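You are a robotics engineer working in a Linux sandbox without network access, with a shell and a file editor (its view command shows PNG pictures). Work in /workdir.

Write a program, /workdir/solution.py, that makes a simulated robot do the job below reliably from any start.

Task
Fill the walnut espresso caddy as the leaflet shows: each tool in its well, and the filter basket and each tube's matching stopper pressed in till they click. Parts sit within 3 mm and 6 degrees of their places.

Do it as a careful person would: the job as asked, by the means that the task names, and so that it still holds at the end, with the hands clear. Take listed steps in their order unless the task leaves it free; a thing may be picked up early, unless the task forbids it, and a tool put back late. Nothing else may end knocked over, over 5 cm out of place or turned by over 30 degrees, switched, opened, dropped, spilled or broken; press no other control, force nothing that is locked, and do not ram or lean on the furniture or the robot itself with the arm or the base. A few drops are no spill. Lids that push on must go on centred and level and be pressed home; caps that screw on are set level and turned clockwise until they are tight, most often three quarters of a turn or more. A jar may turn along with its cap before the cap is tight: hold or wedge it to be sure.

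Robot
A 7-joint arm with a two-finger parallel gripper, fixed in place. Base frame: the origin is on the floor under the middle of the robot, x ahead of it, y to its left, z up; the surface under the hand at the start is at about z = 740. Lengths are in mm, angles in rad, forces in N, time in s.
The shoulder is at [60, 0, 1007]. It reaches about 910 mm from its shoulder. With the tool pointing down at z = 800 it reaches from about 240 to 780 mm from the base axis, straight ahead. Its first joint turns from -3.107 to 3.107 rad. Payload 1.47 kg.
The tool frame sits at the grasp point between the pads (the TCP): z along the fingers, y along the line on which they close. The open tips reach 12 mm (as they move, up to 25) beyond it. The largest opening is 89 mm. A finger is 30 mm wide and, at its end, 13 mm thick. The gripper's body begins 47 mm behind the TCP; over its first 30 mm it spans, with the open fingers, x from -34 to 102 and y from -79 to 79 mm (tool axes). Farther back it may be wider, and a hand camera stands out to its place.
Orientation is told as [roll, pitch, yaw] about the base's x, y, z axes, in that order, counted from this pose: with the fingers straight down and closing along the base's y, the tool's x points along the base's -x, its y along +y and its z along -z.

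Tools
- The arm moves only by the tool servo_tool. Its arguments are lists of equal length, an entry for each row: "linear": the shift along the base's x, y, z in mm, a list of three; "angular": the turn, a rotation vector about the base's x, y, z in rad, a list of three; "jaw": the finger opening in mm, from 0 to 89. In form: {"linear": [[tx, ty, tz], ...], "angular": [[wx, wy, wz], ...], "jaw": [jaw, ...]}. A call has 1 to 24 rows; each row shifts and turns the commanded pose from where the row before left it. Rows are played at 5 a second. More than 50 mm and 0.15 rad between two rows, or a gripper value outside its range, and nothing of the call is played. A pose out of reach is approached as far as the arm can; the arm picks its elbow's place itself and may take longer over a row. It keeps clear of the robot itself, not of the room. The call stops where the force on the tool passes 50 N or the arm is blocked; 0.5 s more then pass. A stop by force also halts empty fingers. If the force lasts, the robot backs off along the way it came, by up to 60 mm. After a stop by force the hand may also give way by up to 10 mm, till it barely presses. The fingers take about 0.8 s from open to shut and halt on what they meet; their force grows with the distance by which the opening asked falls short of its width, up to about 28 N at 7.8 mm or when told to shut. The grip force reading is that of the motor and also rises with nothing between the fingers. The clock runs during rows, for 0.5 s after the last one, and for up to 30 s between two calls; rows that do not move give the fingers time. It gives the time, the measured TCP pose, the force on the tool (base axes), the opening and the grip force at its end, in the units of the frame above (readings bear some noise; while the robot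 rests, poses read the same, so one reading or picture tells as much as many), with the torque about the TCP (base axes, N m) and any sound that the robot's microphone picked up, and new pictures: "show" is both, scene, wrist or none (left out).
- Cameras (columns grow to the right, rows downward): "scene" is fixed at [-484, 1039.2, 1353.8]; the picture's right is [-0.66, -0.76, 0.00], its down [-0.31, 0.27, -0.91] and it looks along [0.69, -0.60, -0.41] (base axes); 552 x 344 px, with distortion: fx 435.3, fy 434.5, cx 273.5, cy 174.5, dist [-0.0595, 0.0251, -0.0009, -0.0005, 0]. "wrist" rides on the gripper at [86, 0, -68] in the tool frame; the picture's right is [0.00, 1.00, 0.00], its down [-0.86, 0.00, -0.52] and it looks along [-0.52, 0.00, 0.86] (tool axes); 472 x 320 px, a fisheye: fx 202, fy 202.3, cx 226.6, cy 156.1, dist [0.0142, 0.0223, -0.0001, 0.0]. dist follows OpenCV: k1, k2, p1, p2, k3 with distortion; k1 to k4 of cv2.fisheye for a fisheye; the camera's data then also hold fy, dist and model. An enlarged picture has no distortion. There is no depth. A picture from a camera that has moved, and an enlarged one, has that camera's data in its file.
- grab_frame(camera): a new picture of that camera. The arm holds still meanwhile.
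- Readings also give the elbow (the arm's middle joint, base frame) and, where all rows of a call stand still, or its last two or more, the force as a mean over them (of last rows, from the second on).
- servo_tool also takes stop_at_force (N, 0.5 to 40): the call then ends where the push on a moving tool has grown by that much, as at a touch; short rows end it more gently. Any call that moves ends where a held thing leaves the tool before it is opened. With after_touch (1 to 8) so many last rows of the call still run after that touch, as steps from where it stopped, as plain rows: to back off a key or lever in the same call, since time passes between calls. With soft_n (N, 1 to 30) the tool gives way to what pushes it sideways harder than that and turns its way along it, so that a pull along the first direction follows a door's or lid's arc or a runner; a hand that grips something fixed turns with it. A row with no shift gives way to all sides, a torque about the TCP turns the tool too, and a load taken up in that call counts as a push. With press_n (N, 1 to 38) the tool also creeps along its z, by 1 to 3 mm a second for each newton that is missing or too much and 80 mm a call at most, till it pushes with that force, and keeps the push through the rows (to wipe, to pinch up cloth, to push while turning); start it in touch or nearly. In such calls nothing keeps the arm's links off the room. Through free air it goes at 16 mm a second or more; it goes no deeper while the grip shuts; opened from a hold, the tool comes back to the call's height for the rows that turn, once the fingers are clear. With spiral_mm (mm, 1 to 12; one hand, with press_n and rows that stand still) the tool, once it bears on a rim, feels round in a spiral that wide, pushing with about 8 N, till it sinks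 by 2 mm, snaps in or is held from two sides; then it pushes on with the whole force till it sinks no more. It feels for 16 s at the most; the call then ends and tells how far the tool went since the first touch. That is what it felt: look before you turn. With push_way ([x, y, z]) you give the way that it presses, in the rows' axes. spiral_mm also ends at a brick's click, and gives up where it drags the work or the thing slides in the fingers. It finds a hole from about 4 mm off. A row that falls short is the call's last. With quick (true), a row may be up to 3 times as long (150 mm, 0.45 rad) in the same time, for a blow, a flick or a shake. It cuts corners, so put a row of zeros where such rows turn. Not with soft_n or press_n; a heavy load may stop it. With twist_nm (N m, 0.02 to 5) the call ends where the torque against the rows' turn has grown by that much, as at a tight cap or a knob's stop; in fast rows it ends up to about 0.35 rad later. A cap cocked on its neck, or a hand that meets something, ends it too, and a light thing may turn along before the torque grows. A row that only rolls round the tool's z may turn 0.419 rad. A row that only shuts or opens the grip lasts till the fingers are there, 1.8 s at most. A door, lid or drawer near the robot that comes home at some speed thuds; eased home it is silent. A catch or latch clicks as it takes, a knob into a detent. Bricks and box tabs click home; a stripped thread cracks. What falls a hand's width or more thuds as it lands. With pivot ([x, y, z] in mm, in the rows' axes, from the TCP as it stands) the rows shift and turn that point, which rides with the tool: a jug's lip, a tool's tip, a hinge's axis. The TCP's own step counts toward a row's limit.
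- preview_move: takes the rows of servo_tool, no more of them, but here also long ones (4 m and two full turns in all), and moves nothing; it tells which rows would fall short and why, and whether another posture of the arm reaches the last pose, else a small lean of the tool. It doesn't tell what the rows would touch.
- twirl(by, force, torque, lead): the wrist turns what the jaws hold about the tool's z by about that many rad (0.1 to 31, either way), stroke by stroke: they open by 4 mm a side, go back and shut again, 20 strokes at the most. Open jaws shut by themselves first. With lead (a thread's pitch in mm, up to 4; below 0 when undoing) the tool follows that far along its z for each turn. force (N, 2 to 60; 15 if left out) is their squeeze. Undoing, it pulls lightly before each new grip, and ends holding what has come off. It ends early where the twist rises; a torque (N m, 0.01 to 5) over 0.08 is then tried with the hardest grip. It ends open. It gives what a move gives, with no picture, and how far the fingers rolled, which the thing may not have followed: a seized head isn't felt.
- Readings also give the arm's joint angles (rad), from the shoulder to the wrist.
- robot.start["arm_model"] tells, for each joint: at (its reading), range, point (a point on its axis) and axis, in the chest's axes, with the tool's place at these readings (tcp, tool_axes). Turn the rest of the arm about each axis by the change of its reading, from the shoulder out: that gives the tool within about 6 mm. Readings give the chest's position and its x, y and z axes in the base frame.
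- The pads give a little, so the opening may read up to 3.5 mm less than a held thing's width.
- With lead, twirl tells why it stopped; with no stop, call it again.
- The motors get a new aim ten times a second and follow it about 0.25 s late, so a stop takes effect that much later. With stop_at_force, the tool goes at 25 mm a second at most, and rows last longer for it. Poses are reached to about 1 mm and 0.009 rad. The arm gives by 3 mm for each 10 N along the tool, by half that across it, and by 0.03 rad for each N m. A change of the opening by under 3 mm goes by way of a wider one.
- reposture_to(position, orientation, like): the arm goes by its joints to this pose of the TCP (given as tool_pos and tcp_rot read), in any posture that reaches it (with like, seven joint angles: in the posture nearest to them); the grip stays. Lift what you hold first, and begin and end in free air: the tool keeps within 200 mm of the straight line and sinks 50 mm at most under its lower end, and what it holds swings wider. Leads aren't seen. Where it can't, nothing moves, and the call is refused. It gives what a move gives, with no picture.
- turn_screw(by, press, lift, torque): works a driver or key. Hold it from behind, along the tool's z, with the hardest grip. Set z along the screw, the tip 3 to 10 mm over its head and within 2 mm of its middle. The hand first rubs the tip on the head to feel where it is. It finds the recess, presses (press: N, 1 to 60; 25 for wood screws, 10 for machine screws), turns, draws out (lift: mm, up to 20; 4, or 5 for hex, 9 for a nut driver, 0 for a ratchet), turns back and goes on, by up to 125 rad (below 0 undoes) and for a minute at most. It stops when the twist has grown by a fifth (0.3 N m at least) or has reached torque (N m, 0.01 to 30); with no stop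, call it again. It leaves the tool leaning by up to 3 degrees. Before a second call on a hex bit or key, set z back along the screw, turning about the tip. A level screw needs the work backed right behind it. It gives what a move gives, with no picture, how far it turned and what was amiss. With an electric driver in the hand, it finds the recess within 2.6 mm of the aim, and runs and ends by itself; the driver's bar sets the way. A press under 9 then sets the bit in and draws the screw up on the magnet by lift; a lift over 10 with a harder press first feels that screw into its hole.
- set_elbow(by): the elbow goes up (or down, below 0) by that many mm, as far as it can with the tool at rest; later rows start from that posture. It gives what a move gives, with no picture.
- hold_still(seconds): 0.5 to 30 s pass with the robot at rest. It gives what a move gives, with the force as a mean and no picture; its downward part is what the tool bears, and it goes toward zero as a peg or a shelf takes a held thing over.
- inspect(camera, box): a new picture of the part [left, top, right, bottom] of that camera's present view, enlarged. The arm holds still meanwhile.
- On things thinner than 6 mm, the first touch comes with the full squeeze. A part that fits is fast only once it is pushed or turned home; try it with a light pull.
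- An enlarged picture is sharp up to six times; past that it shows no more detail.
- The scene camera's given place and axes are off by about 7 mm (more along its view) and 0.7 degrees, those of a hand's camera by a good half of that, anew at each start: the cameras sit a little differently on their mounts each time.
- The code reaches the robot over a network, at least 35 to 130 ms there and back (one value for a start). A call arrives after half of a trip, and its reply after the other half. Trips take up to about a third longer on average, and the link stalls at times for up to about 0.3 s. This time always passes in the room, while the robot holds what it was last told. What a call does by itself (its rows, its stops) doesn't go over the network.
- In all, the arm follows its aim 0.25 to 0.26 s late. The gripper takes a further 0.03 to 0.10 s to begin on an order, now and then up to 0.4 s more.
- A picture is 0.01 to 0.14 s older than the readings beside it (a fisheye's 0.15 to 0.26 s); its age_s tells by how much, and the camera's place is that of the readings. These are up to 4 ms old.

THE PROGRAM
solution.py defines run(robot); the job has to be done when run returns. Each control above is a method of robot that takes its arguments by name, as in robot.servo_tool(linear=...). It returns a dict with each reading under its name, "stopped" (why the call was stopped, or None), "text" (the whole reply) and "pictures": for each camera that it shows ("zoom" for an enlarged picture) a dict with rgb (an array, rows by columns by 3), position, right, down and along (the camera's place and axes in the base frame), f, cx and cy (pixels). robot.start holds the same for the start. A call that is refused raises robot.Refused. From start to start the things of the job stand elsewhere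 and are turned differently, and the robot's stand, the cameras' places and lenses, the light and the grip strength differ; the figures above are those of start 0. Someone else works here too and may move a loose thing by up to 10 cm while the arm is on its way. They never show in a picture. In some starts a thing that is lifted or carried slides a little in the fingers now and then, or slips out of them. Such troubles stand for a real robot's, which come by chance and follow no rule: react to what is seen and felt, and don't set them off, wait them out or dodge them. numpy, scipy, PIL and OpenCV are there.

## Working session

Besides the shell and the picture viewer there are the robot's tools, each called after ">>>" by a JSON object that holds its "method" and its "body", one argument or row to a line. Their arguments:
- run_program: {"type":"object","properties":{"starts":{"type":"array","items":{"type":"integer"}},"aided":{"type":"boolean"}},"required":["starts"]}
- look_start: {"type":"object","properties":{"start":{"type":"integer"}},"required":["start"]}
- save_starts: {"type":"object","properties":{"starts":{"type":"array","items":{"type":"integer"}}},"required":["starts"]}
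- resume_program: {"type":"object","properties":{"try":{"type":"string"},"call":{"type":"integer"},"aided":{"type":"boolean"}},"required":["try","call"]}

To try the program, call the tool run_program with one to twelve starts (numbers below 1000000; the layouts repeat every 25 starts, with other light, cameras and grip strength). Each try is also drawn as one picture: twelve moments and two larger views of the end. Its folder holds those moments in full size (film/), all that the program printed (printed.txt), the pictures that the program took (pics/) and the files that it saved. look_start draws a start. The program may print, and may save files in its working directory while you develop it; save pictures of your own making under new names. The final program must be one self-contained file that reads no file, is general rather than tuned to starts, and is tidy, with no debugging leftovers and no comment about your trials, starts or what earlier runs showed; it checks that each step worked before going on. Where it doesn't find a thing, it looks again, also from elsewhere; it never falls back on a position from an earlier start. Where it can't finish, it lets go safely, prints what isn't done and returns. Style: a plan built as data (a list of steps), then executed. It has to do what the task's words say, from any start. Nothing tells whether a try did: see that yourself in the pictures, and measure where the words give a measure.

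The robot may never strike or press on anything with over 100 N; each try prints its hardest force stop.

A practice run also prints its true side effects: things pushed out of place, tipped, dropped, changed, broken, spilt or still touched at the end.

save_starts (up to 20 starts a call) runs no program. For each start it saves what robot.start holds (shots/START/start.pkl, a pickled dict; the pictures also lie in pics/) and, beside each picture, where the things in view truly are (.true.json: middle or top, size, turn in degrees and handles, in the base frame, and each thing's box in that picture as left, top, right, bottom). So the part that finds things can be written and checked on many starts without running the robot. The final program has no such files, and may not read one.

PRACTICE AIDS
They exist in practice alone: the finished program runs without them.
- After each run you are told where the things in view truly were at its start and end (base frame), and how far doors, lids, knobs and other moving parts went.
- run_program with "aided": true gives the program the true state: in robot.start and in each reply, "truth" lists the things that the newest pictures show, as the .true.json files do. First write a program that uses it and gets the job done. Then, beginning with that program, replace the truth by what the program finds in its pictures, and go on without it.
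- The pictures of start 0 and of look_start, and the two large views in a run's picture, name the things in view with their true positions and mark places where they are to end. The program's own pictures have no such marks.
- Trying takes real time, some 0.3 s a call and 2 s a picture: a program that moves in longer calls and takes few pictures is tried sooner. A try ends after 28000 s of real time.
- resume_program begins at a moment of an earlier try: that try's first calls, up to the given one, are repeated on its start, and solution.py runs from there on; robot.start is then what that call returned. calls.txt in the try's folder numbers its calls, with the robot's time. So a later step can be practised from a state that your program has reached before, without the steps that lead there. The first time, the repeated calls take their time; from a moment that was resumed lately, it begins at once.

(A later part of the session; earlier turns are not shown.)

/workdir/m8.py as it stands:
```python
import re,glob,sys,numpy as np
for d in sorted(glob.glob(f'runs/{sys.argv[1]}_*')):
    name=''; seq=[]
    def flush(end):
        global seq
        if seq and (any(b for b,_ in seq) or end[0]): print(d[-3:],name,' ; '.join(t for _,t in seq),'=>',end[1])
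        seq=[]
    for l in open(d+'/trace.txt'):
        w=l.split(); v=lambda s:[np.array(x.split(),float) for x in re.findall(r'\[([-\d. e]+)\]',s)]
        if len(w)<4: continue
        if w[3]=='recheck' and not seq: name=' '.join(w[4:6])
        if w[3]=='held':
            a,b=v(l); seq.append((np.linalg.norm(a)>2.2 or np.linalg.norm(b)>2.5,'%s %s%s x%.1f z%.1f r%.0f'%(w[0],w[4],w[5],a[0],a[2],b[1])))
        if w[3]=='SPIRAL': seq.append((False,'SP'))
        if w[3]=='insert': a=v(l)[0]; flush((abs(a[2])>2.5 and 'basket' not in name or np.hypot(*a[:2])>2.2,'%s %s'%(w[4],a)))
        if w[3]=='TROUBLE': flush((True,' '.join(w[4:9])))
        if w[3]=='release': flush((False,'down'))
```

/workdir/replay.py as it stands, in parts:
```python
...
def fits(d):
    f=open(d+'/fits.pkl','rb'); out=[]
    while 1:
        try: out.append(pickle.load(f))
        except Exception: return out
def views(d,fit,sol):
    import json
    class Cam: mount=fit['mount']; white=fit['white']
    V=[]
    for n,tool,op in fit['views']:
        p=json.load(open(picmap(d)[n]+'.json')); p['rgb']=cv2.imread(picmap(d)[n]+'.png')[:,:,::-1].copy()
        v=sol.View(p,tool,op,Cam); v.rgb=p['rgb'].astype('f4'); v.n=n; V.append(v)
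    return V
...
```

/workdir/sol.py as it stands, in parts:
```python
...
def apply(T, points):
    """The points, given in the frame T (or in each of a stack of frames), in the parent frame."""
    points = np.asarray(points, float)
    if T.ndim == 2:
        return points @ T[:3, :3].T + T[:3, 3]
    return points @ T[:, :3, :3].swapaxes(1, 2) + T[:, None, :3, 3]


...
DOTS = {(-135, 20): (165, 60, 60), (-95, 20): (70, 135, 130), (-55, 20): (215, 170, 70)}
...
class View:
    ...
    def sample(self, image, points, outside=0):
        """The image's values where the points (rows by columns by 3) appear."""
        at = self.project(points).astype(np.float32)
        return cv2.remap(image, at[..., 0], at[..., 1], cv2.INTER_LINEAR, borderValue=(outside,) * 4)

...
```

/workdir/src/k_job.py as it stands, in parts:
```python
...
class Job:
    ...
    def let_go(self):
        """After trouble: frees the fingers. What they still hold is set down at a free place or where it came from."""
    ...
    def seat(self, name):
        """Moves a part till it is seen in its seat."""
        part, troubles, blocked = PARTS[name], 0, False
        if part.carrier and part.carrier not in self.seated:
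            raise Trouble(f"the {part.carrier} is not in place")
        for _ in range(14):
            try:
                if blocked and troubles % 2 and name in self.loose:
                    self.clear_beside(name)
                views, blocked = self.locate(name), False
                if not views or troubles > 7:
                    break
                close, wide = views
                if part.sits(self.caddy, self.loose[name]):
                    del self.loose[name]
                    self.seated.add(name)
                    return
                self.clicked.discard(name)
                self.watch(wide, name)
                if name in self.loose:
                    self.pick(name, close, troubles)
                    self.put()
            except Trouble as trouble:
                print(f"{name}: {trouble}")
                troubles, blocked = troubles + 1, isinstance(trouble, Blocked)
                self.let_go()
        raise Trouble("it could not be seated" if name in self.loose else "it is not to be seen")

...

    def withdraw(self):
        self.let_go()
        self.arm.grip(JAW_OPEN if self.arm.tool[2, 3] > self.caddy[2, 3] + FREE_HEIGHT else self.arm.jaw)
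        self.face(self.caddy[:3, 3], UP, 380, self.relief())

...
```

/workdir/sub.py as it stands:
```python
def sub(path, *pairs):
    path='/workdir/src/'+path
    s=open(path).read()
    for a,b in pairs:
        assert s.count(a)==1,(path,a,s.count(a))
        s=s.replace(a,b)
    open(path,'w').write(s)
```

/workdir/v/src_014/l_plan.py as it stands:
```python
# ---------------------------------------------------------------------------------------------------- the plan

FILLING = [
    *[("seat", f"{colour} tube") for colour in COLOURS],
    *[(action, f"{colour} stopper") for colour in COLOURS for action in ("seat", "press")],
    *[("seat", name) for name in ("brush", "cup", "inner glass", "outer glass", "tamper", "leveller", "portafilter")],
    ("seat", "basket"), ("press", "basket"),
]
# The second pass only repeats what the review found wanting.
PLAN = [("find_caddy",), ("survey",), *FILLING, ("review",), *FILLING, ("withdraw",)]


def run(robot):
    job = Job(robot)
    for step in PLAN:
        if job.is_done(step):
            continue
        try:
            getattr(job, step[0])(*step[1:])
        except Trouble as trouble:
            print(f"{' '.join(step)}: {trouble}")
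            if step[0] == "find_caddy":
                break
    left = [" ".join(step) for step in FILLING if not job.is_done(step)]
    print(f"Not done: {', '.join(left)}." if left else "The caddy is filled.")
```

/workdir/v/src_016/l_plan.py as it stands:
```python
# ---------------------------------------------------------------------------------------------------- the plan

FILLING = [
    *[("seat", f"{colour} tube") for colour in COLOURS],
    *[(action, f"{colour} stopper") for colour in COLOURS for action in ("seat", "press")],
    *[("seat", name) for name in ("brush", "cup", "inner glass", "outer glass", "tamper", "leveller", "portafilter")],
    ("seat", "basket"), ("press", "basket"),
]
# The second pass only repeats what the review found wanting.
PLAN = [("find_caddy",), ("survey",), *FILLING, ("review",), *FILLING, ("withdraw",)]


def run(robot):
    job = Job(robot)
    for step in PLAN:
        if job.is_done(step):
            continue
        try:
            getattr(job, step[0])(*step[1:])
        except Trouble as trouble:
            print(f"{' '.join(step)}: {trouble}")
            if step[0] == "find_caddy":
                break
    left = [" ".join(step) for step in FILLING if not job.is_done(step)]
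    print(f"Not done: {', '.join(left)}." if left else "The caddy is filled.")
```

```bash
cd /workdir; for s in 337 340 341 346 348; do echo == $s; grep -B7 -A9 "TROUBLE" runs/029_start$s/trace.txt | cut -c1-150; done; python3 m8.py 029
```

```text
== 337
 375  750 1631   recheck inner glass 1 c0.87 e0.69 [ 1.7 -0.  -0.3] t0.1
 380  761 1646    held c e0.69 dmid [-0.  0.  0.] drot [-0.  0. -0.] w 41.5
 385  776 1673    held c e0.72 dmid [0. 0. 0.] drot [ 0.  0. -0.] w 41.5
 388  783 1684   release [-325.   -43.   -29.6] t0.0
 397  794 1706   seek inner glass 2 [-325.5  -43.1  -30.1] t0.1 c0.92 e0.79 | next 57 c0.93 e0.61
 397  794 1717   plan b0 tilt 0 tight 0.2 [ 0.   0.  48.2]
 402  809 1731   recheck inner glass 1 c0.92 e0.79 [-0.4  0.2  0.3] t0.0
 404  817 1737 TROUBLE the fingers did not shut on it
 415  831 1764   seek inner glass 2 [-330.2    9.3  -30.3] t0.0 c0.85 e0.73 | next 57 c0.83 e0.59
 423  842 1791   seek inner glass 2 [-330.     9.1  -29.8] t0.1 c0.91 e0.76 | next 57 c0.90 e0.57
 423  842 1832   plan b0 tilt 0 tight 0.2 [ 0.   0.  48.3]
 428  863 1849   recheck inner glass 1 c0.80 e0.81 [-0.4  0.   0. ] t0.0
 433  874 1865    held c e0.82 dmid [-0.  0.  0.] drot [0. 0. 0.] w 41.8
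 438  886 1883    held c e0.66 dmid [ 0. -0.  0.] drot [-0.  0. -0.] w 41.8
 438  886 1883    caddy 1 [0.2 0.  0. ] yaw 0.01 sup 0.70 z 781.4
 440  894 1894    insert True [-0.3  0.1 -0.2] tilt 0 F [ 0.1 -0.4  0.3]
 441  895 1895   release [ 85.  40. -16.] t0.0
== 340
 402  765 1683 SEATED outer glass
 410  775 1705   seek tamper 2 [-398.3  219.4  -34.9] t16.4 c0.50 e0.74 | next 74 c0.50 e0.16
 410  775 1725   plan b0 tilt 16 tight 0.2 [ 0.   0.  57.5]
 415  790 1741   recheck tamper 1 c0.56 e0.74 [ 0.1 -0.8 -0.8] t0.3
 420  800 1755    held c e0.67 dmid [-0. -0.  0.] drot [-0. -0.  0.] w 33.3
 422  806 1762    STOP reposture_to the held thing left the tool; the commanded pose is now the measured one
 422  806 1762    HEARD thud
 422  806 1762 TROUBLE the held thing left the tool; the commanded pose is now the measured one
 424  808 1764   release [-219.9  112.5  -26.5] t7.3
 432  817 1787   seek tamper 2 [-154.6   52.7   73.7] t168.6 c-0.14 e0.00 | next 8 c-0.18 e0.00
 432  817 1799   seek tamper 2 [-317.4  179.1  -29.5] t0.3 c0.55 e0.67 | next 66 c0.41 e0.29
 440  829 1829   seek tamper 2 [-317.3  179.2  -29.3] t0.1 c0.52 e0.64 | next 70 c0.44 e0.17
 440  829 1868   plan b0 tilt 0 tight 0.2 [ 0.  0. 60.]
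 445  849 1885   recheck tamper 1 c0.61 e0.69 [-0.3  0.7 -1.2] t0.2
 450  859 1900    held c e0.71 dmid [-0. -0. -0.] drot [ 0. -0.  0.] w 33.4
 455  869 1913    held c e0.71 dmid [ 0.  0. -0.] drot [-0.  0. -0.] w 33.4
 455  869 1913    caddy 1 [-0.1 -0.2  0. ] yaw 0.00 sup 0.85 z 781.3
== 341
 204  435 1140   release [-55.  45. -24.] t0.0
 213  449 1161    caddy 2 [-0.1  0.3  0. ] yaw 0.01 sup 0.79 z 780.5
 213  449 1162   recheck yellow tube 2 c-0.13 e0.62 [0.1 0.2 1. ] t0.1
 213  449 1162 SEATED yellow tube
 221  462 1185   seek red stopper 2 [-181.6  220.3  -28.8] t0.1 c0.98 e0.73 | next 10 c0.85 e0.41
 221  462 1197   plan b0 tilt 0 tight 0.3 [ 0.   0.  32.8]
 226  479 1210   recheck red stopper 1 c-0.97 e0.14 [-0.8 -2.6 -0.3] t1.0
 226  479 1210 TROUBLE it is no longer where it was
 235  490 1229   seek red stopper 2 [-182.7  190.   -28.6] t0.9 c0.98 e0.76 | next 8 c0.96 e0.40
 243  503 1254   seek red stopper 2 [-182.7  190.1  -29.1] t0.3 c0.97 e0.69 | next 10 c0.87 e0.40
 243  503 1310   plan b0 tilt 0 tight 0.4 [ 0.   0.  33.3]
 248  526 1334   recheck red stopper 1 c0.98 e0.81 [-0.2  0.4 -0.2] t0.9
 253  535 1345    held c e0.81 dmid [-0.  0.  0.] drot [ 0.  0. -0.] w 27.0
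 257  542 1357    held c e0.74 dmid [-0.  0.  0.] drot [ 0.  0. -0.] w 27.0
 257  542 1358    caddy 1 [ 0.1  0.  -0. ] yaw -0.00 sup 0.75 z 780.5
 259  548 1365    HEARD snap
 259  548 1365    insert True [ 0.7 -0.1 -0.9] tilt 0 F [0.6 0.2 0.5]
== 346
 308  593 1353    caddy 2 [-0.1 -0.  -0. ] yaw -0.01 sup 0.79 z 781.4
 308  593 1355   recheck brush 2 c-0.08 e0.63 [-0.1  0.4  1.9] t0.3
 308  593 1355 SEATED brush
 316  602 1383   seek cup 2 [-332.6   33.9  -29.4] t0.1 c0.47 e0.76 | next 58 c0.05 e0.66
 316  602 1404   plan b0 tilt 0 tight 0.2 [ 0.   0.  58.1]
 321  619 1420   recheck cup 1 c0.72 e0.80 [0.3 0.3 0.3] t0.1
 324  628 1432    STOP servo_tool stopped in row 5: the held thing left the tool; the commanded pose is now the measured one
 327  630 1435 TROUBLE it slipped out of the fingers
 328  632 1436   release [-332.1   34.4  -29.6] t0.0
 337  644 1451   seek cup 2 [-332.3   34.2  -29.7] t0.1 c0.61 e0.73 | next 59 c0.03 e0.65
 337  644 1467   plan b0 tilt 0 tight 0.2 [ 0.   0.  47.8]
 342  662 1485   recheck cup 1 c0.65 e0.79 [-0.4 -0.4  0.8] t0.1
 347  673 1502    held c e0.57 dmid [-0.  0. -0.] drot [0. 0. 0.] w 52.9
 352  683 1523    held c e0.54 dmid [-0.  0. -0.] drot [-0.  0. -0.] w 52.9
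 352  683 1524    caddy 1 [-0.1  0.1  0. ] yaw -0.00 sup 0.71 z 781.4
 354  692 1534    insert True [ 0.7 -0.2  0.4] tilt 0 F [-0.2 -0.1  0.8]
 355  692 1535   release [ 29.  40. -20.] t0.0
--
 480  976 2061   release [134.  40. -16.] t0.0
 489  990 2080    caddy 2 [ 0.   0.3 -0. ] yaw -0.00 sup 0.80 z 781.4
 489  990 2081   recheck outer glass 2 c0.22 e0.70 [-0.  -0.4  0.5] t0.3
 489  990 2081 SEATED outer glass
 497 1002 2100   seek tamper 2 [-261.1  -54.2  -29.5] t0.1 c0.54 e0.61 | next 100 c0.60 e0.14
 497 1002 2110   plan b0 tilt 0 tight 0.2 [ 0.   0.  57.5]
 502 1019 2124   recheck tamper 1 c0.54 e0.66 [-0.4  0.4 -0.7] t0.1
 504 1026 2129 TROUBLE the fingers did not shut on it
 515 1042 2154   seek tamper 2 [-209.1   -3.4  -29.6] t0.6 c0.39 e0.36 | next 73 c0.42 e0.17
 523 1055 2172   seek tamper 2 [-209.5   -3.5  -29.5] t0.1 c0.52 e0.63 | next 78 c0.44 e0.18
 523 1055 2191   plan b0 tilt 0 tight 0.2 [ 0.  0. 60.]
 528 1075 2203   recheck tamper 1 c0.52 e0.65 [ 0.4 -0.1 -0.5] t0.2
 533 1086 2215    held c e0.74 dmid [ 0. -0. -0.] drot [-0.  0. -0.] w 33.1
 538 1095 2230    held c e0.69 dmid [-0. -0.  0.] drot [0. 0. 0.] w 33.1
 538 1095 2230    caddy 1 [-0.3 -0.3  0. ] yaw 0.00 sup 0.85 z 781.4
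 540 1103 2237    insert True [-0.   0.2  0.9] tilt 0 F [-0.5 -0.4 -0.9]
 541 1104 2238   release [-124.  -35.  -12.] t0.0
--
 621 1258 2447   recheck portafilter 2 c-0.02 e0.61 [-0.2  0.1 -0.1] t0.3
 621 1258 2447 SEATED portafilter
 629 1272 2462   seek basket 2 [280.5 -28.3 -29.7] t0.2 c0.54 e0.69 | next 6 c0.56 e0.44
 629 1272 2464   plan b0 tilt 0 tight 0.2 [ 0.   0.  41.5]
 634 1286 2475   recheck basket 1 c0.16 e0.70 [-0.2  0.4 -0.4] t0.2
 639 1295 2487    held c e0.69 dmid [ 0.  0. -0.] drot [0. 0. 0.] w 58.4
 641 1299 2491    STOP reposture_to the held thing left the tool; the commanded pose is now the measured one
 641 1299 2491 TROUBLE the held thing left the tool; the commanded pose is now the measured one
 643 1302 2493   release [267.2 -26.6 -29.5] t0.2
 652 1315 2508   seek basket 2 [291.3 -10.  -29.8] t0.2 c0.48 e0.70 | next 8 c0.47 e0.40
 660 1326 2523   seek basket 2 [291.1 -10.2 -29.7] t0.1 c0.52 e0.70 | next 5 c0.55 e0.44
 660 1326 2527   plan b0 tilt 0 tight 0.2 [ 0.   0.  41.5]
 665 1339 2537   recheck basket 1 c0.73 e0.69 [ 0.4 -0.1  0.5] t0.2
 670 1348 2551    held c e0.78 dmid [ 0. -0. -0.] drot [-0. -0.  0.] w 58.8
 675 1356 2563    held c e0.57 dmid [-0.  0. -0.] drot [-0.  0.  0.] w 58.4
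 675 1356 2563    caddy 1 [ 0.3 -0.2  0. ] yaw 0.00 sup 0.70 z 781.4
 678 1366 2581    insert True [ 0.7 -0.1 -4.6] tilt 0 F [ 0.  -0.1  1. ]
== 348
 219  421 1083   release [-95.  45.  52.] t0.0
 228  432 1099    caddy 2 [ 0.  -0.1  0. ] yaw -0.04 sup 0.78 z 781.3
 228  432 1101   recheck teal stopper 2 c0.24 e0.75 [ 0.1 -0.2  1. ] t0.4
 228  432 1101 SEATED teal stopper
 236  444 1119   seek yellow stopper 2 [-414.    20.3  -41.5] t0.2 c0.98 e0.74 | next 28 c0.96 e0.45
 236  444 1136   plan b0 tilt 0 tight 0.4 [ 0.   0.  32.8]
 241  459 1147   recheck yellow stopper 1 c-0.99 e0.06 [ 1.1 -0.2  2.4] t1.9
 241  459 1147 TROUBLE it is no longer where it was
 250  470 1165   seek yellow stopper 2 [-408.1   23.6  -35.4] t7.7 c-0.99 e0.05 | next 5 c-0.99 e0.05
 250  470 1169   seek yellow stopper 2 [-432.4  106.5  -40.9] t1.6 c0.99 e0.70 | next 12 c0.97 e0.50
 258  485 1197   seek yellow stopper 2 [-432.1  106.4  -42. ] t0.1 c0.98 e0.74 | next 28 c0.96 e0.45
 258  485 1239   plan b0 tilt 0 tight 0.3 [ 0.   0.  33.3]
 263  505 1258   recheck yellow stopper 1 c0.99 e0.77 [-0.   0.   0.6] t0.4
 268  514 1268    held c e0.83 dmid [-0.  0.  0.] drot [-0. -0.  0.] w 26.8
 273  521 1280    held c e0.75 dmid [-0.  0.  0.] drot [-0. -0. -0.] w 26.8
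 273  521 1281    caddy 1 [-0.2  0.2 -0. ] yaw -0.00 sup 0.81 z 781.3
 275  528 1288    HEARD snap
340 brush 1 279 ce0.83 x0.0 z0.0 r0 ; 284 ce0.75 x-0.0 z0.0 r0 => True [-0.2  0.3  2.9]
340 tamper 1 420 ce0.67 x-0.0 z0.0 r-0 => the held thing left the
342 tamper 1 457 ce0.59 x-9.2 z5.5 r-0 => the robot refused: it found
343 red stopper 184 ce0.84 x-0.0 z-0.0 r0 ; 188 ce0.74 x-0.0 z-0.0 r0 => True [ 0.4  0.8 -2.6]
343 cup 1 324 ce0.67 x0.0 z-0.0 r0 ; 329 ce0.47 x-0.0 z2.9 r0 => True [ 0.1 -0.   1.7]
343 inner glass 415 ce0.75 x0.0 z0.0 r0 ; 420 ce0.73 x0.0 z2.7 r-0 => True [0.3 0.2 1.3]
344 outer glass 449 ce0.78 x0.0 z0.0 r0 ; 454 ce0.60 x-0.5 z3.0 r-0 => True [ 0.4  0.2 -2.6]
346 teal tube 115 ce0.77 x0.0 z6.7 r0 ; 120 ce0.66 x-0.0 z-0.0 r-0 => True [-0.3  0.3  1.3]
346 basket 1 639 ce0.69 x0.0 z-0.0 r0 => the held thing left the
347 teal stopper 211 ce0.82 x0.0 z-0.0 r-0 ; 216 ce0.77 x0.0 z0.0 r-0 => True [ 0.7 -0.1 -2.7]
```

```bash
cd /workdir; cat > r13.py <<'E'
from q5 import *
seen={}
for d in sorted(glob.glob('runs/0[12]*_start*'))[::-1]:
    s=int(d.split('start')[1])
    if s%25 in seen or not glob.glob(d+'/fits.pkl'): continue
    F=[f for f in fits(d) if f['kind']=='caddy' and len(f['views'])==4]
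    if not F: continue
    f=F[0]
    try: V=views(d,f,sol)
    except Exception as e: continue
    P=apply(f['T'],[(x,y,0) for x,y in DOTS])[None]
    c=np.median([v.sample(v.smooth,P)[0] for v in V],0)
    seen[s%25]=1
    print(s%25,s,f['T'][:3,3],'%.0f'%np.degrees(np.arctan2(f['T'][1,0],f['T'][0,0])),c.astype(int).tolist())
print(len(seen))
E
python3 r13.py | sort -n
```

```text
0 325 [396.6 198.8 780.7] -45 [[188, 89, 84], [88, 153, 149], [235, 198, 86]]
1 326 [502.5 163.6 781.2] -44 [[143, 67, 66], [63, 108, 109], [177, 142, 64]]
2 327 [537.9 198.8 780.8] -45 [[149, 65, 62], [68, 115, 112], [183, 144, 59]]
3 328 [502.8 163.3 781.8] -45 [[146, 67, 64], [65, 109, 107], [178, 140, 60]]
4 329 [467.2 127.9 781.2] -45 [[151, 67, 58], [62, 106, 96], [184, 141, 54]]
5 330 [ 370.9 -290.   781. ] -90 [[150, 68, 65], [66, 108, 106], [185, 145, 60]]
6 331 [396.4 269.6 781.3] -45 [[140, 64, 64], [62, 110, 112], [180, 148, 60]]
7 332 [431.8 163.5 780.7] -45 [[147, 64, 65], [65, 119, 124], [190, 153, 68]]
8 333 [396.5 198.8 781.3] -45 [[174, 72, 67], [78, 122, 117], [224, 162, 67]]
9 334 [467.5 128.2 782. ] -45 [[168, 78, 74], [74, 123, 120], [215, 167, 70]]
10 335 [502.6 234.1 781.8] -45 [[191, 92, 92], [91, 152, 154], [236, 190, 84]]
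11 261 [467.2 269.6 782.4] -45 [[142, 71, 69], [70, 98, 94], [195, 157, 65]]
12 337 [432.1 304.9 781.4] -45 [[174, 83, 80], [82, 142, 142], [235, 191, 80]]
13 338 [ 370.9 -240.1  781.6] -90 [[140, 67, 65], [65, 110, 109], [176, 141, 65]]
14 339 [ 370.9 -140.1  780.9] -90 [[153, 80, 81], [76, 133, 138], [182, 154, 69]]
15 340 [502.8  92.7 781.2] -45 [[150, 68, 66], [65, 115, 115], [191, 151, 63]]
16 341 [538.2 128.2 780.7] -45 [[154, 72, 71], [70, 121, 121], [191, 154, 67]]
17 342 [431.8 163.6 781. ] -45 [[152, 74, 71], [69, 117, 114], [188, 154, 60]]
18 343 [467.3 198.9 781.3] -45 [[136, 60, 59], [63, 114, 114], [179, 145, 61]]
19 344 [467.4 269.5 780.9] -45 [[154, 67, 64], [71, 127, 124], [225, 178, 73]]
20 345 [396.6 269.9 781.7] -45 [[152, 71, 66], [69, 117, 113], [190, 150, 61]]
21 346 [396.6 269.6 781.6] -45 [[148, 66, 63], [69, 119, 117], [207, 164, 68]]
22 347 [467.2 128.2 781.8] -45 [[149, 73, 73], [62, 107, 110], [186, 146, 65]]
23 348 [502.8 163.5 781.4] -45 [[157, 75, 69], [73, 116, 109], [193, 151, 63]]
24 299 [431.8 304.9 780.5] -45 [[139, 67, 69], [65, 117, 122], [196, 162, 70]]
25
```

```bash
cd /workdir; ls runs/029_start346 | head -20; ls runs | sed 's/_start.*//' | uniq -c | tr '\n' ' '; echo; for d in runs/0*; do if [ -f $d/printed.txt ] && grep -q "Not done" $d/printed.txt; then echo $d $(grep "Not done" $d/printed.txt | cut -c1-150); fi; done
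```

```text
calls.txt
film
film.png
fits.pkl
pics
printed.txt
rec.pkl
solution.py
trace.txt
      1 002       1 004       1 005       1 006       1 007      12 009       1 010       1 011       1 012      12 013      12 014      12 015       8 016      12 017       8 018      12 019       1 020       1 021      12 022       1 023       1 024       4 025       2 026       4 027       4 028      12 029 
runs/012_start7 Not done: seat red tube, seat teal tube, seat yellow tube, seat brush.
runs/013_start201 Not done: seat brush.
runs/013_start202 Not done: press basket.
runs/013_start209 Not done: seat portafilter, seat basket, press basket.
runs/013_start212 Not done: seat teal stopper, press teal stopper.
runs/013_start219 Not done: seat yellow stopper, press yellow stopper, seat brush, seat portafilter, seat basket, press basket.
runs/013_start220 Not done: seat red tube, seat teal tube, seat yellow tube, seat red stopper, press red stopper, seat teal stopper, press teal stopper, seat yellow sto
runs/014_start210 Not done: seat inner glass.
runs/014_start224 Not done: seat brush.
runs/015_start245 Not done: seat red tube, seat teal tube, seat yellow tube, seat red stopper, press red stopper, seat teal stopper, press teal stopper, seat yellow sto
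runs/016_start245 Not done: seat brush, seat cup.
runs/016_start253 Not done: seat teal tube, seat teal stopper, press teal stopper.
runs/016_start255 Not done: press yellow stopper, seat cup.
runs/016_start261 Not done: seat teal tube, seat teal stopper, press teal stopper, seat tamper, seat basket, press basket.
runs/016_start263 Not done: seat teal tube, seat teal stopper, press teal stopper.
runs/018_start290 Not done: seat basket, press basket.
runs/019_start316 Not done: seat portafilter, seat basket, press basket.
runs/019_start323 Not done: seat portafilter, seat basket, press basket.
runs/025_start1337 Not done: seat portafilter, flip basket, seat basket, press basket.
runs/025_start1339 Not done: flip basket.
runs/025_start1342 Not done: flip basket.
runs/025_start1346 Not done: flip basket.
runs/026_start1339 Not done: flip basket.
runs/026_start1342 Not done: flip basket.
runs/027_start1339 Not done: press basket.
runs/027_start1340 Not done: seat portafilter, seat basket, press basket.
runs/027_start1346 Not done: press basket.
```

```bash
cd /workdir; for d in runs/01[6-9]_* runs/022_* runs/029_*; do grep -H -A3 "TROUBLE.*\(left the tool\|slipped\)" $d/trace.txt | grep "release" | sed 's/runs.//; s/.trace.txt//' | cut -c1-100; done; cat dev.py | head -80
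```

```text
016_start255- 280  488  660   release [-93.7 140.6 -24.5] t35.2
016_start255- 395  701  893   release [-319.1 -105.   -32.1] t22.0
016_start264- 665 1258 1486   release [227.7 107.   -8.6] t2.5
018_start299- 648 1208 1580   release [-400.6  204.1  -34.7] t14.2
018_start299- 701 1320 1715   release [-56.3 -35.3 -11.9] t0.1
019_start314- 235  456  816   release [-422.1   17.   -41.6] t0.2
019_start314- 462  866 1381   release [-19.1  70.3   0. ] t0.1
019_start315- 213  375  713   release [ -7.5 215.4 -29.6] t0.1
019_start316- 415  772 1247   release [ 86.   40.4 -15.9] t0.2
019_start316- 694 1267 1927   release [400.3  87.7 -26.9] t5.5
019_start320- 575 1133 1813   release [-398.3  -25.2  -34.5] t15.3
022_start330- 234  415  868   release [-95.2  45.  -24. ] t0.1
029_start340- 424  808 1764   release [-219.9  112.5  -26.5] t7.3
029_start346- 328  632 1436   release [-332.1   34.4  -29.6] t0.0
029_start346- 643 1302 2493   release [267.2 -26.6 -29.5] t0.2


# ======== development tracing
import pickle as _pk, time as _tm, traceback as _tb, sys as _sys
np.set_printoptions(suppress=True, linewidth=200, precision=1)
_S = dict(n=0, t=_tm.time(), clock=0, f=None, truth=None)
def L(*a):
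    print('%4d %4.0f %4.0f' % (_S['n'], _S['clock'], _tm.time() - _S['t']), *a, file=_S['f'], flush=True)
class Tap:
    def __init__(s, robot, rec):
        s._r, s.start, s.Refused, s._f = robot, robot.start, robot.Refused, rec and open('rec.pkl', 'wb')
        if rec: _pk.dump(robot.start, s._f)
    def __getattr__(s, name):
        def f(**k):
            _S['n'] += 1
            if _S['n'] > 2000: raise SystemExit('too many calls')
            try: r = getattr(s._r, name)(**k)
            except s.Refused as e:
                L('REFUSED', name, str(e)[:200])
                if s._f: _pk.dump((name, k, str(e)), s._f)
                raise
            _S['clock'] = r.get('clock', _S['clock']); _S['truth'] = r.get('truth', _S['truth'])
            if s._f:
                c = dict(r); c['pictures'] = {n: {a: b for a, b in p.items() if a != 'rgb'} for n, p in r.get('pictures', {}).items()}
                _pk.dump((name, k, c), s._f); s._f.flush()
            if r.get('stopped') and 'as much as was asked' not in r['stopped']: L('   STOP', name, r['stopped'][:110])
            if r.get('heard'): L('   HEARD', r['heard'])
            return r
        return f
def _wrap(owner, name, after):
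    get = owner.get if isinstance(owner, dict) else lambda n: getattr(owner, n)
    old = get(name)
    def new(*a, **k):
        r = old(*a, **k); after(r, *a, **k); return r
    if isinstance(owner, dict): owner[name] = new
    else: setattr(owner, name, new)
def _loc(j, T): return '%s t%.1f' % ((inverse(j.caddy) @ T)[:3, 3], np.degrees(angle(T[:3, 2], UP)))
def _sg(s): return 'c%.2f e%.2f' % (s.colour, s.edges)
def _tilt(t): return np.degrees(angle(t[:3, 2], -UP))
_wrap(globals(), 'fit_caddy', lambda r, v, c, *a, **k: L('   caddy', len(v), (inverse(c) @ r[0])[:3, 3], 'yaw %.2f' % np.degrees(difference(c, r[0])[1][2]), 'sup %.2f' % (r[1] or 0), 'z %.1f' % r[0][2, 3]))
_wrap(globals(), 'find_scenery', lambda r, v, c: L('scenery', [(inverse(c) @ T)[:2, 3] for _, T in r]))
_wrap(globals(), 'fit_held', lambda r, v, p, h, hid: L('   held', 'c e%.2f' % r[1], 'dmid', apply(inverse(v.tool) @ r[0], p.shape.middle) - apply(inverse(h), p.shape.middle), 'drot', np.degrees(difference(inverse(h), inverse(v.tool) @ r[0])[1]), 'w', v.opening))
_wrap(Job, 'seek', lambda r, j, n, e, *a, **k: L('  seek', n, len(e.views), *([_loc(j, r[0].pose), _sg(r[0])] + ['| next %.0f %s' % (gap(PARTS[n].shape, s.pose, r[0].pose), _sg(s)) for s in r if gap(PARTS[n].shape, s.pose, r[0].pose) > 4][:1] if r else ['none'])))
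def _rc(r, j, n, e):
    d = inverse(j.known()[n]) @ r.pose; m = PARTS[n].shape.middle
    if len(e.views) != 2 or r.merit < 0.5 or PARTS[n].sits(j.caddy, j.known()[n]): L('  recheck', n, len(e.views), _sg(r), apply(d, m) - m, 't%.1f' % np.degrees(angle(d[:3, 2], UP)))
_wrap(Job, 'recheck', _rc)
_wrap(Planner, 'pick', lambda r, p, T, sh: L('  plan b%.0f tilt %.0f tight %.1f' % (_tilt(r[0]), _tilt(r[1]), p.relief.tightness(r[1][None], hand_points(*p.part.taking))[0]), r[0][:3, 3]))
_wrap(Job, 'release', lambda r, j, T: L('  release', _loc(j, T)))
_wrap(Job, 'clear_beside', lambda r, j, n: L('CLEARED', n))
_wrap(Job, 'seat', lambda r, j, n: L('SEATED', n))
_wrap(Job, 'press', lambda r, j, n: L('PRESSED', n))
_wrap(Arm, 'feel_in', lambda r, a, f: L('   SPIRAL'))
_wrap(Job, 'insert', lambda r, j, g: L('   insert', r, difference(g, j.arm.tool)[0], 'tilt %.0f' % _tilt(g), 'F', j.arm.force))
_wrap(Arm, 'look', lambda r, a, *x: setattr(r, 'n', _S['n']))
def _fit(kind, name, views, T, extra=None):
    _pk.dump(dict(kind=kind, name=name, views=[(v.n, v.tool, v.opening) for v in views], T=T, mount=views[0].camera.mount, white=views[0].camera.white, extra=extra), _S['fits']); _S['fits'].flush()
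_wrap(globals(), 'fit_held', lambda r, v, p, h, hid: _fit('held', p.kind, [v], r[0], h))
_wrap(globals(), 'fit_caddy', lambda r, v, c, *a, **k: _fit('caddy', 'caddy', v, r[0]))
_wrap(Job, 'recheck', lambda r, j, n, e: _fit('recheck', PARTS[n].kind, e.views, r.pose, (j.caddy, j.known()[n])))
_wrap(Job, 'seek', lambda r, j, n, e, *a, **k: r and _fit('seek', PARTS[n].kind, e.views, r[0].pose, j.caddy))
_old_init = Trouble.__init__
def _ti(s, *a): L('TROUBLE', *a); _old_init(s, *a)
Trouble.__init__ = _ti
_run = run
def run(robot, rec=True):
    _S['f'] = open('trace.txt', 'w') if rec else _sys.stdout
    _S['fits'] = open('fits.pkl' if rec else robot.d + '/fits.pkl', 'wb')
    try: _run(Tap(robot, rec))
    except Exception:
        L(_tb.format_exc()); raise
    L('END')
```

```bash
cd /workdir; awk '$1>=370 && $1<=412' runs/016_start255/trace.txt | cut -c1-170; awk '$1>=680 && $1<=720' runs/019_start316/trace.txt | cut -c1-170; for d in runs/022_* runs/029_*; do grep "release" $d/trace.txt | awk '{print $0}' | grep -- "-29.6\|t90" | cut -c17-80; done | sort | head -80 | paste - - - -
```

```text
 376  658  848    caddy 2 [-0.2  0.1  0. ] yaw 0.06 sup 0.81 z 781.3
 376  658  849   recheck brush 2 c-0.18 e0.64 [-0.3 -0.1  1.3] t0.5
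 376  658  849 SEATED brush
 384  672  865   seek cup 2 [-319.5 -104.8  -31.9] t21.7 c0.60 e0.73 | next 58 c0.22 e0.68
 384  672  878   plan b40 tilt 18 tight 0.2 [-6.5  0.  43.8]
 389  689  885   recheck cup 1 c0.51 e0.76 [-2.3  0.1 -1.3] t0.7
 394  699  892 TROUBLE it slipped out of the fingers
 395  701  893   release [-319.1 -105.   -32.1] t22.0
 404  713  911   seek cup 2 [-343.7 -175.6  -11.9] t83.3 c0.07 e0.22 | next 11 c0.06 e0.22
 404  713  914   seek cup 2 [-222.9 -236.9  -12.7] t94.1 c0.20 e0.29 | next 59 c0.16 e0.27
 412  727  930   seek cup 2 [-203.  -209.7  -17.7] t65.6 c0.06 e0.19 | next 60 c0.05 e0.17
 412  727  932   seek cup 2 [-227.1 -259.4   -1.7] t101.2 c-0.04 e0.48 | next 9 c-0.03 e0.39
 680 1232 1899   seek portafilter 2 [400.1  87.2 -28.5] t5.4 c0.59 e0.66 | next 68 c0.53 e0.46
 680 1232 1904   plan b25 tilt 29 tight 0.8 [-73.8  -7.4  43.4]
 685 1250 1912   recheck portafilter 1 c0.62 e0.62 [ 0.4  0.3 -0.8] t0.1
 690 1260 1921    held c e0.71 dmid [ 0. -0.  0.] drot [-0.  0.  0.] w 22.7
 691 1264 1926    HEARD thud
 692 1265 1926    STOP reposture_to the held thing left the tool; the commanded pose is now the measured one
 692 1265 1926 TROUBLE the held thing left the tool; the commanded pose is now the measured one
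 694 1267 1927   release [400.3  87.7 -26.9] t5.5
 702 1275 1941   seek portafilter 2 [439.8 163.6 -41. ] t3.9 c0.71 e0.45 | next 10 c0.54 e0.31
 710 1287 1956   seek portafilter 2 [443.8 172.1 -34.6] t18.3 c0.68 e0.37 | next 68 c0.63 e0.36
 710 1287 1960 TROUBLE the hand cannot get at it
 718 1301 1975   seek portafilter 2 [444.1 173.5 -34.3] t20.9 c0.71 e0.39 | next 251 c0.73 e0.47
 718 1301 1980 TROUBLE the hand cannot get at it
 718 1301 1980 CLEARED portafilter
 release [-187.5  -24.   -17.3] t90.0	 release [-198.5  123.   -29.6] t0.0	 release [-209.5   53.   -17.3] t90.0	 release [-213.   155.   -29.6] t0.0
 release [-215.    -1.   -29.6] t0.0	 release [-218.5  118.    -4.6] t90.0	 release [-219.   -41.   -29.6] t0.0	 release [-219.   116.    -8.8] t90.0
 release [-219.5  -24.   -16.4] t90.0	 release [-221.   103.    -8.8] t90.0	 release [-226.    63.    -8.8] t90.0	 release [-229.   -22.   -29.6] t0.0
 release [-230.   -24.   -29.6] t0.0	 release [-230.   -24.   -29.6] t0.0	 release [-233.2   47.9  -29.6] t0.0	 release [-237.    -2.   -29.6] t0.0
 release [-238.2   97.8   -4.6] t90.0	 release [-247.    12.   -29.6] t0.0	 release [-254.   -21.   -29.6] t0.0	 release [-271.    63.5  -29.6] t0.0
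 release [-276.    50.   -29.6] t0.0	 release [-277.    42.   -29.6] t0.0	 release [-284.9   30.   -17.3] t90.0	 release [-295.   -68.   -29.6] t0.0
 release [-298.    43.   -29.6] t0.0	 release [-300.   -43.   -29.6] t0.0	 release [-304.   145.   -29.6] t0.0	 release [-307.    19.   -29.6] t0.0
 release [-308.8   92.9  -29.6] t0.0	 release [-308.9   47.9  -29.6] t0.0	 release [-308.9   98.8  -29.6] t0.0	 release [-309.    32.   -29.6] t0.0
 release [-309.   -25.   -29.6] t0.0	 release [-319.   -37.   -29.6] t0.0	 release [-321.    58.   -29.6] t0.0	 release [-321.   162.   -29.6] t0.0
 release [-324.5   10.   -29.6] t0.0	 release [-324.5   11.1  -29.6] t0.0	 release [-325.   -43.   -29.6] t0.0	 release [-332.1   34.4  -29.6] t0.0
 release [-338.5  102.1  -17.3] t90.0	 release [-348.    50.    -8.8] t90.0	 release [108.9 179.  -17.3] t90.0	 release [207.9   7.  -17.3] t90.0
 release [250.8 -49.8  -8.8] t90.0	 release [354.  -12.1 -17.3] t90.0		
```

```bash
cd /workdir; python3 - <<'E'
from sub import sub
sub('l_plan.py',("""        except Trouble as trouble:
            print(f"{' '.join(step)}: {trouble}")
""","""        except (Trouble, ValueError, cv2.error) as trouble:
            print(f"{' '.join(step)}: {trouble}")
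            job.let_go()
"""))
sub('k_job.py',("""    def withdraw(self):
        self.let_go()
""","""    def withdraw(self):
        \"\"\"Takes the hand well clear of the caddy.\"\"\"
"""))
E
python3 build.py clean; python3 -c "import solution"; tail -32 solution.py; md5sum solution.py
```

```text
    def is_done(self, step):
        action, *name = step
        return action in ("seat", "press") and name[0] in self.seated and (action == "seat" or name[0] in self.clicked)


# ----------------------------------------------------------------------------------------------------------- the plan

FILLING = [
    *[("seat", f"{colour} tube") for colour in COLOURS],
    *[(action, f"{colour} stopper") for colour in COLOURS for action in ("seat", "press")],
    *[("seat", name) for name in ("brush", "cup", "inner glass", "outer glass", "tamper", "leveller", "portafilter")],
    ("seat", "basket"), ("press", "basket"),
]
# The second pass only repeats what the review found wanting.
PLAN = [("find_caddy",), ("survey",), *FILLING, ("review",), *FILLING, ("withdraw",)]


def run(robot):
    job = Job(robot)
    for step in PLAN:
        if job.is_done(step):
            continue
        try:
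            getattr(job, step[0])(*step[1:])
        except (Trouble, ValueError, cv2.error) as trouble:
            print(f"{' '.join(step)}: {trouble}")
            job.let_go()
            if step[0] == "find_caddy":
                break
    left = [" ".join(step) for step in FILLING if not job.is_done(step)]
    print(f"Not done: {', '.join(left)}." if left else "The caddy is filled.")
d41b12615d63a2f13be465541cd43e05  solution.py
```

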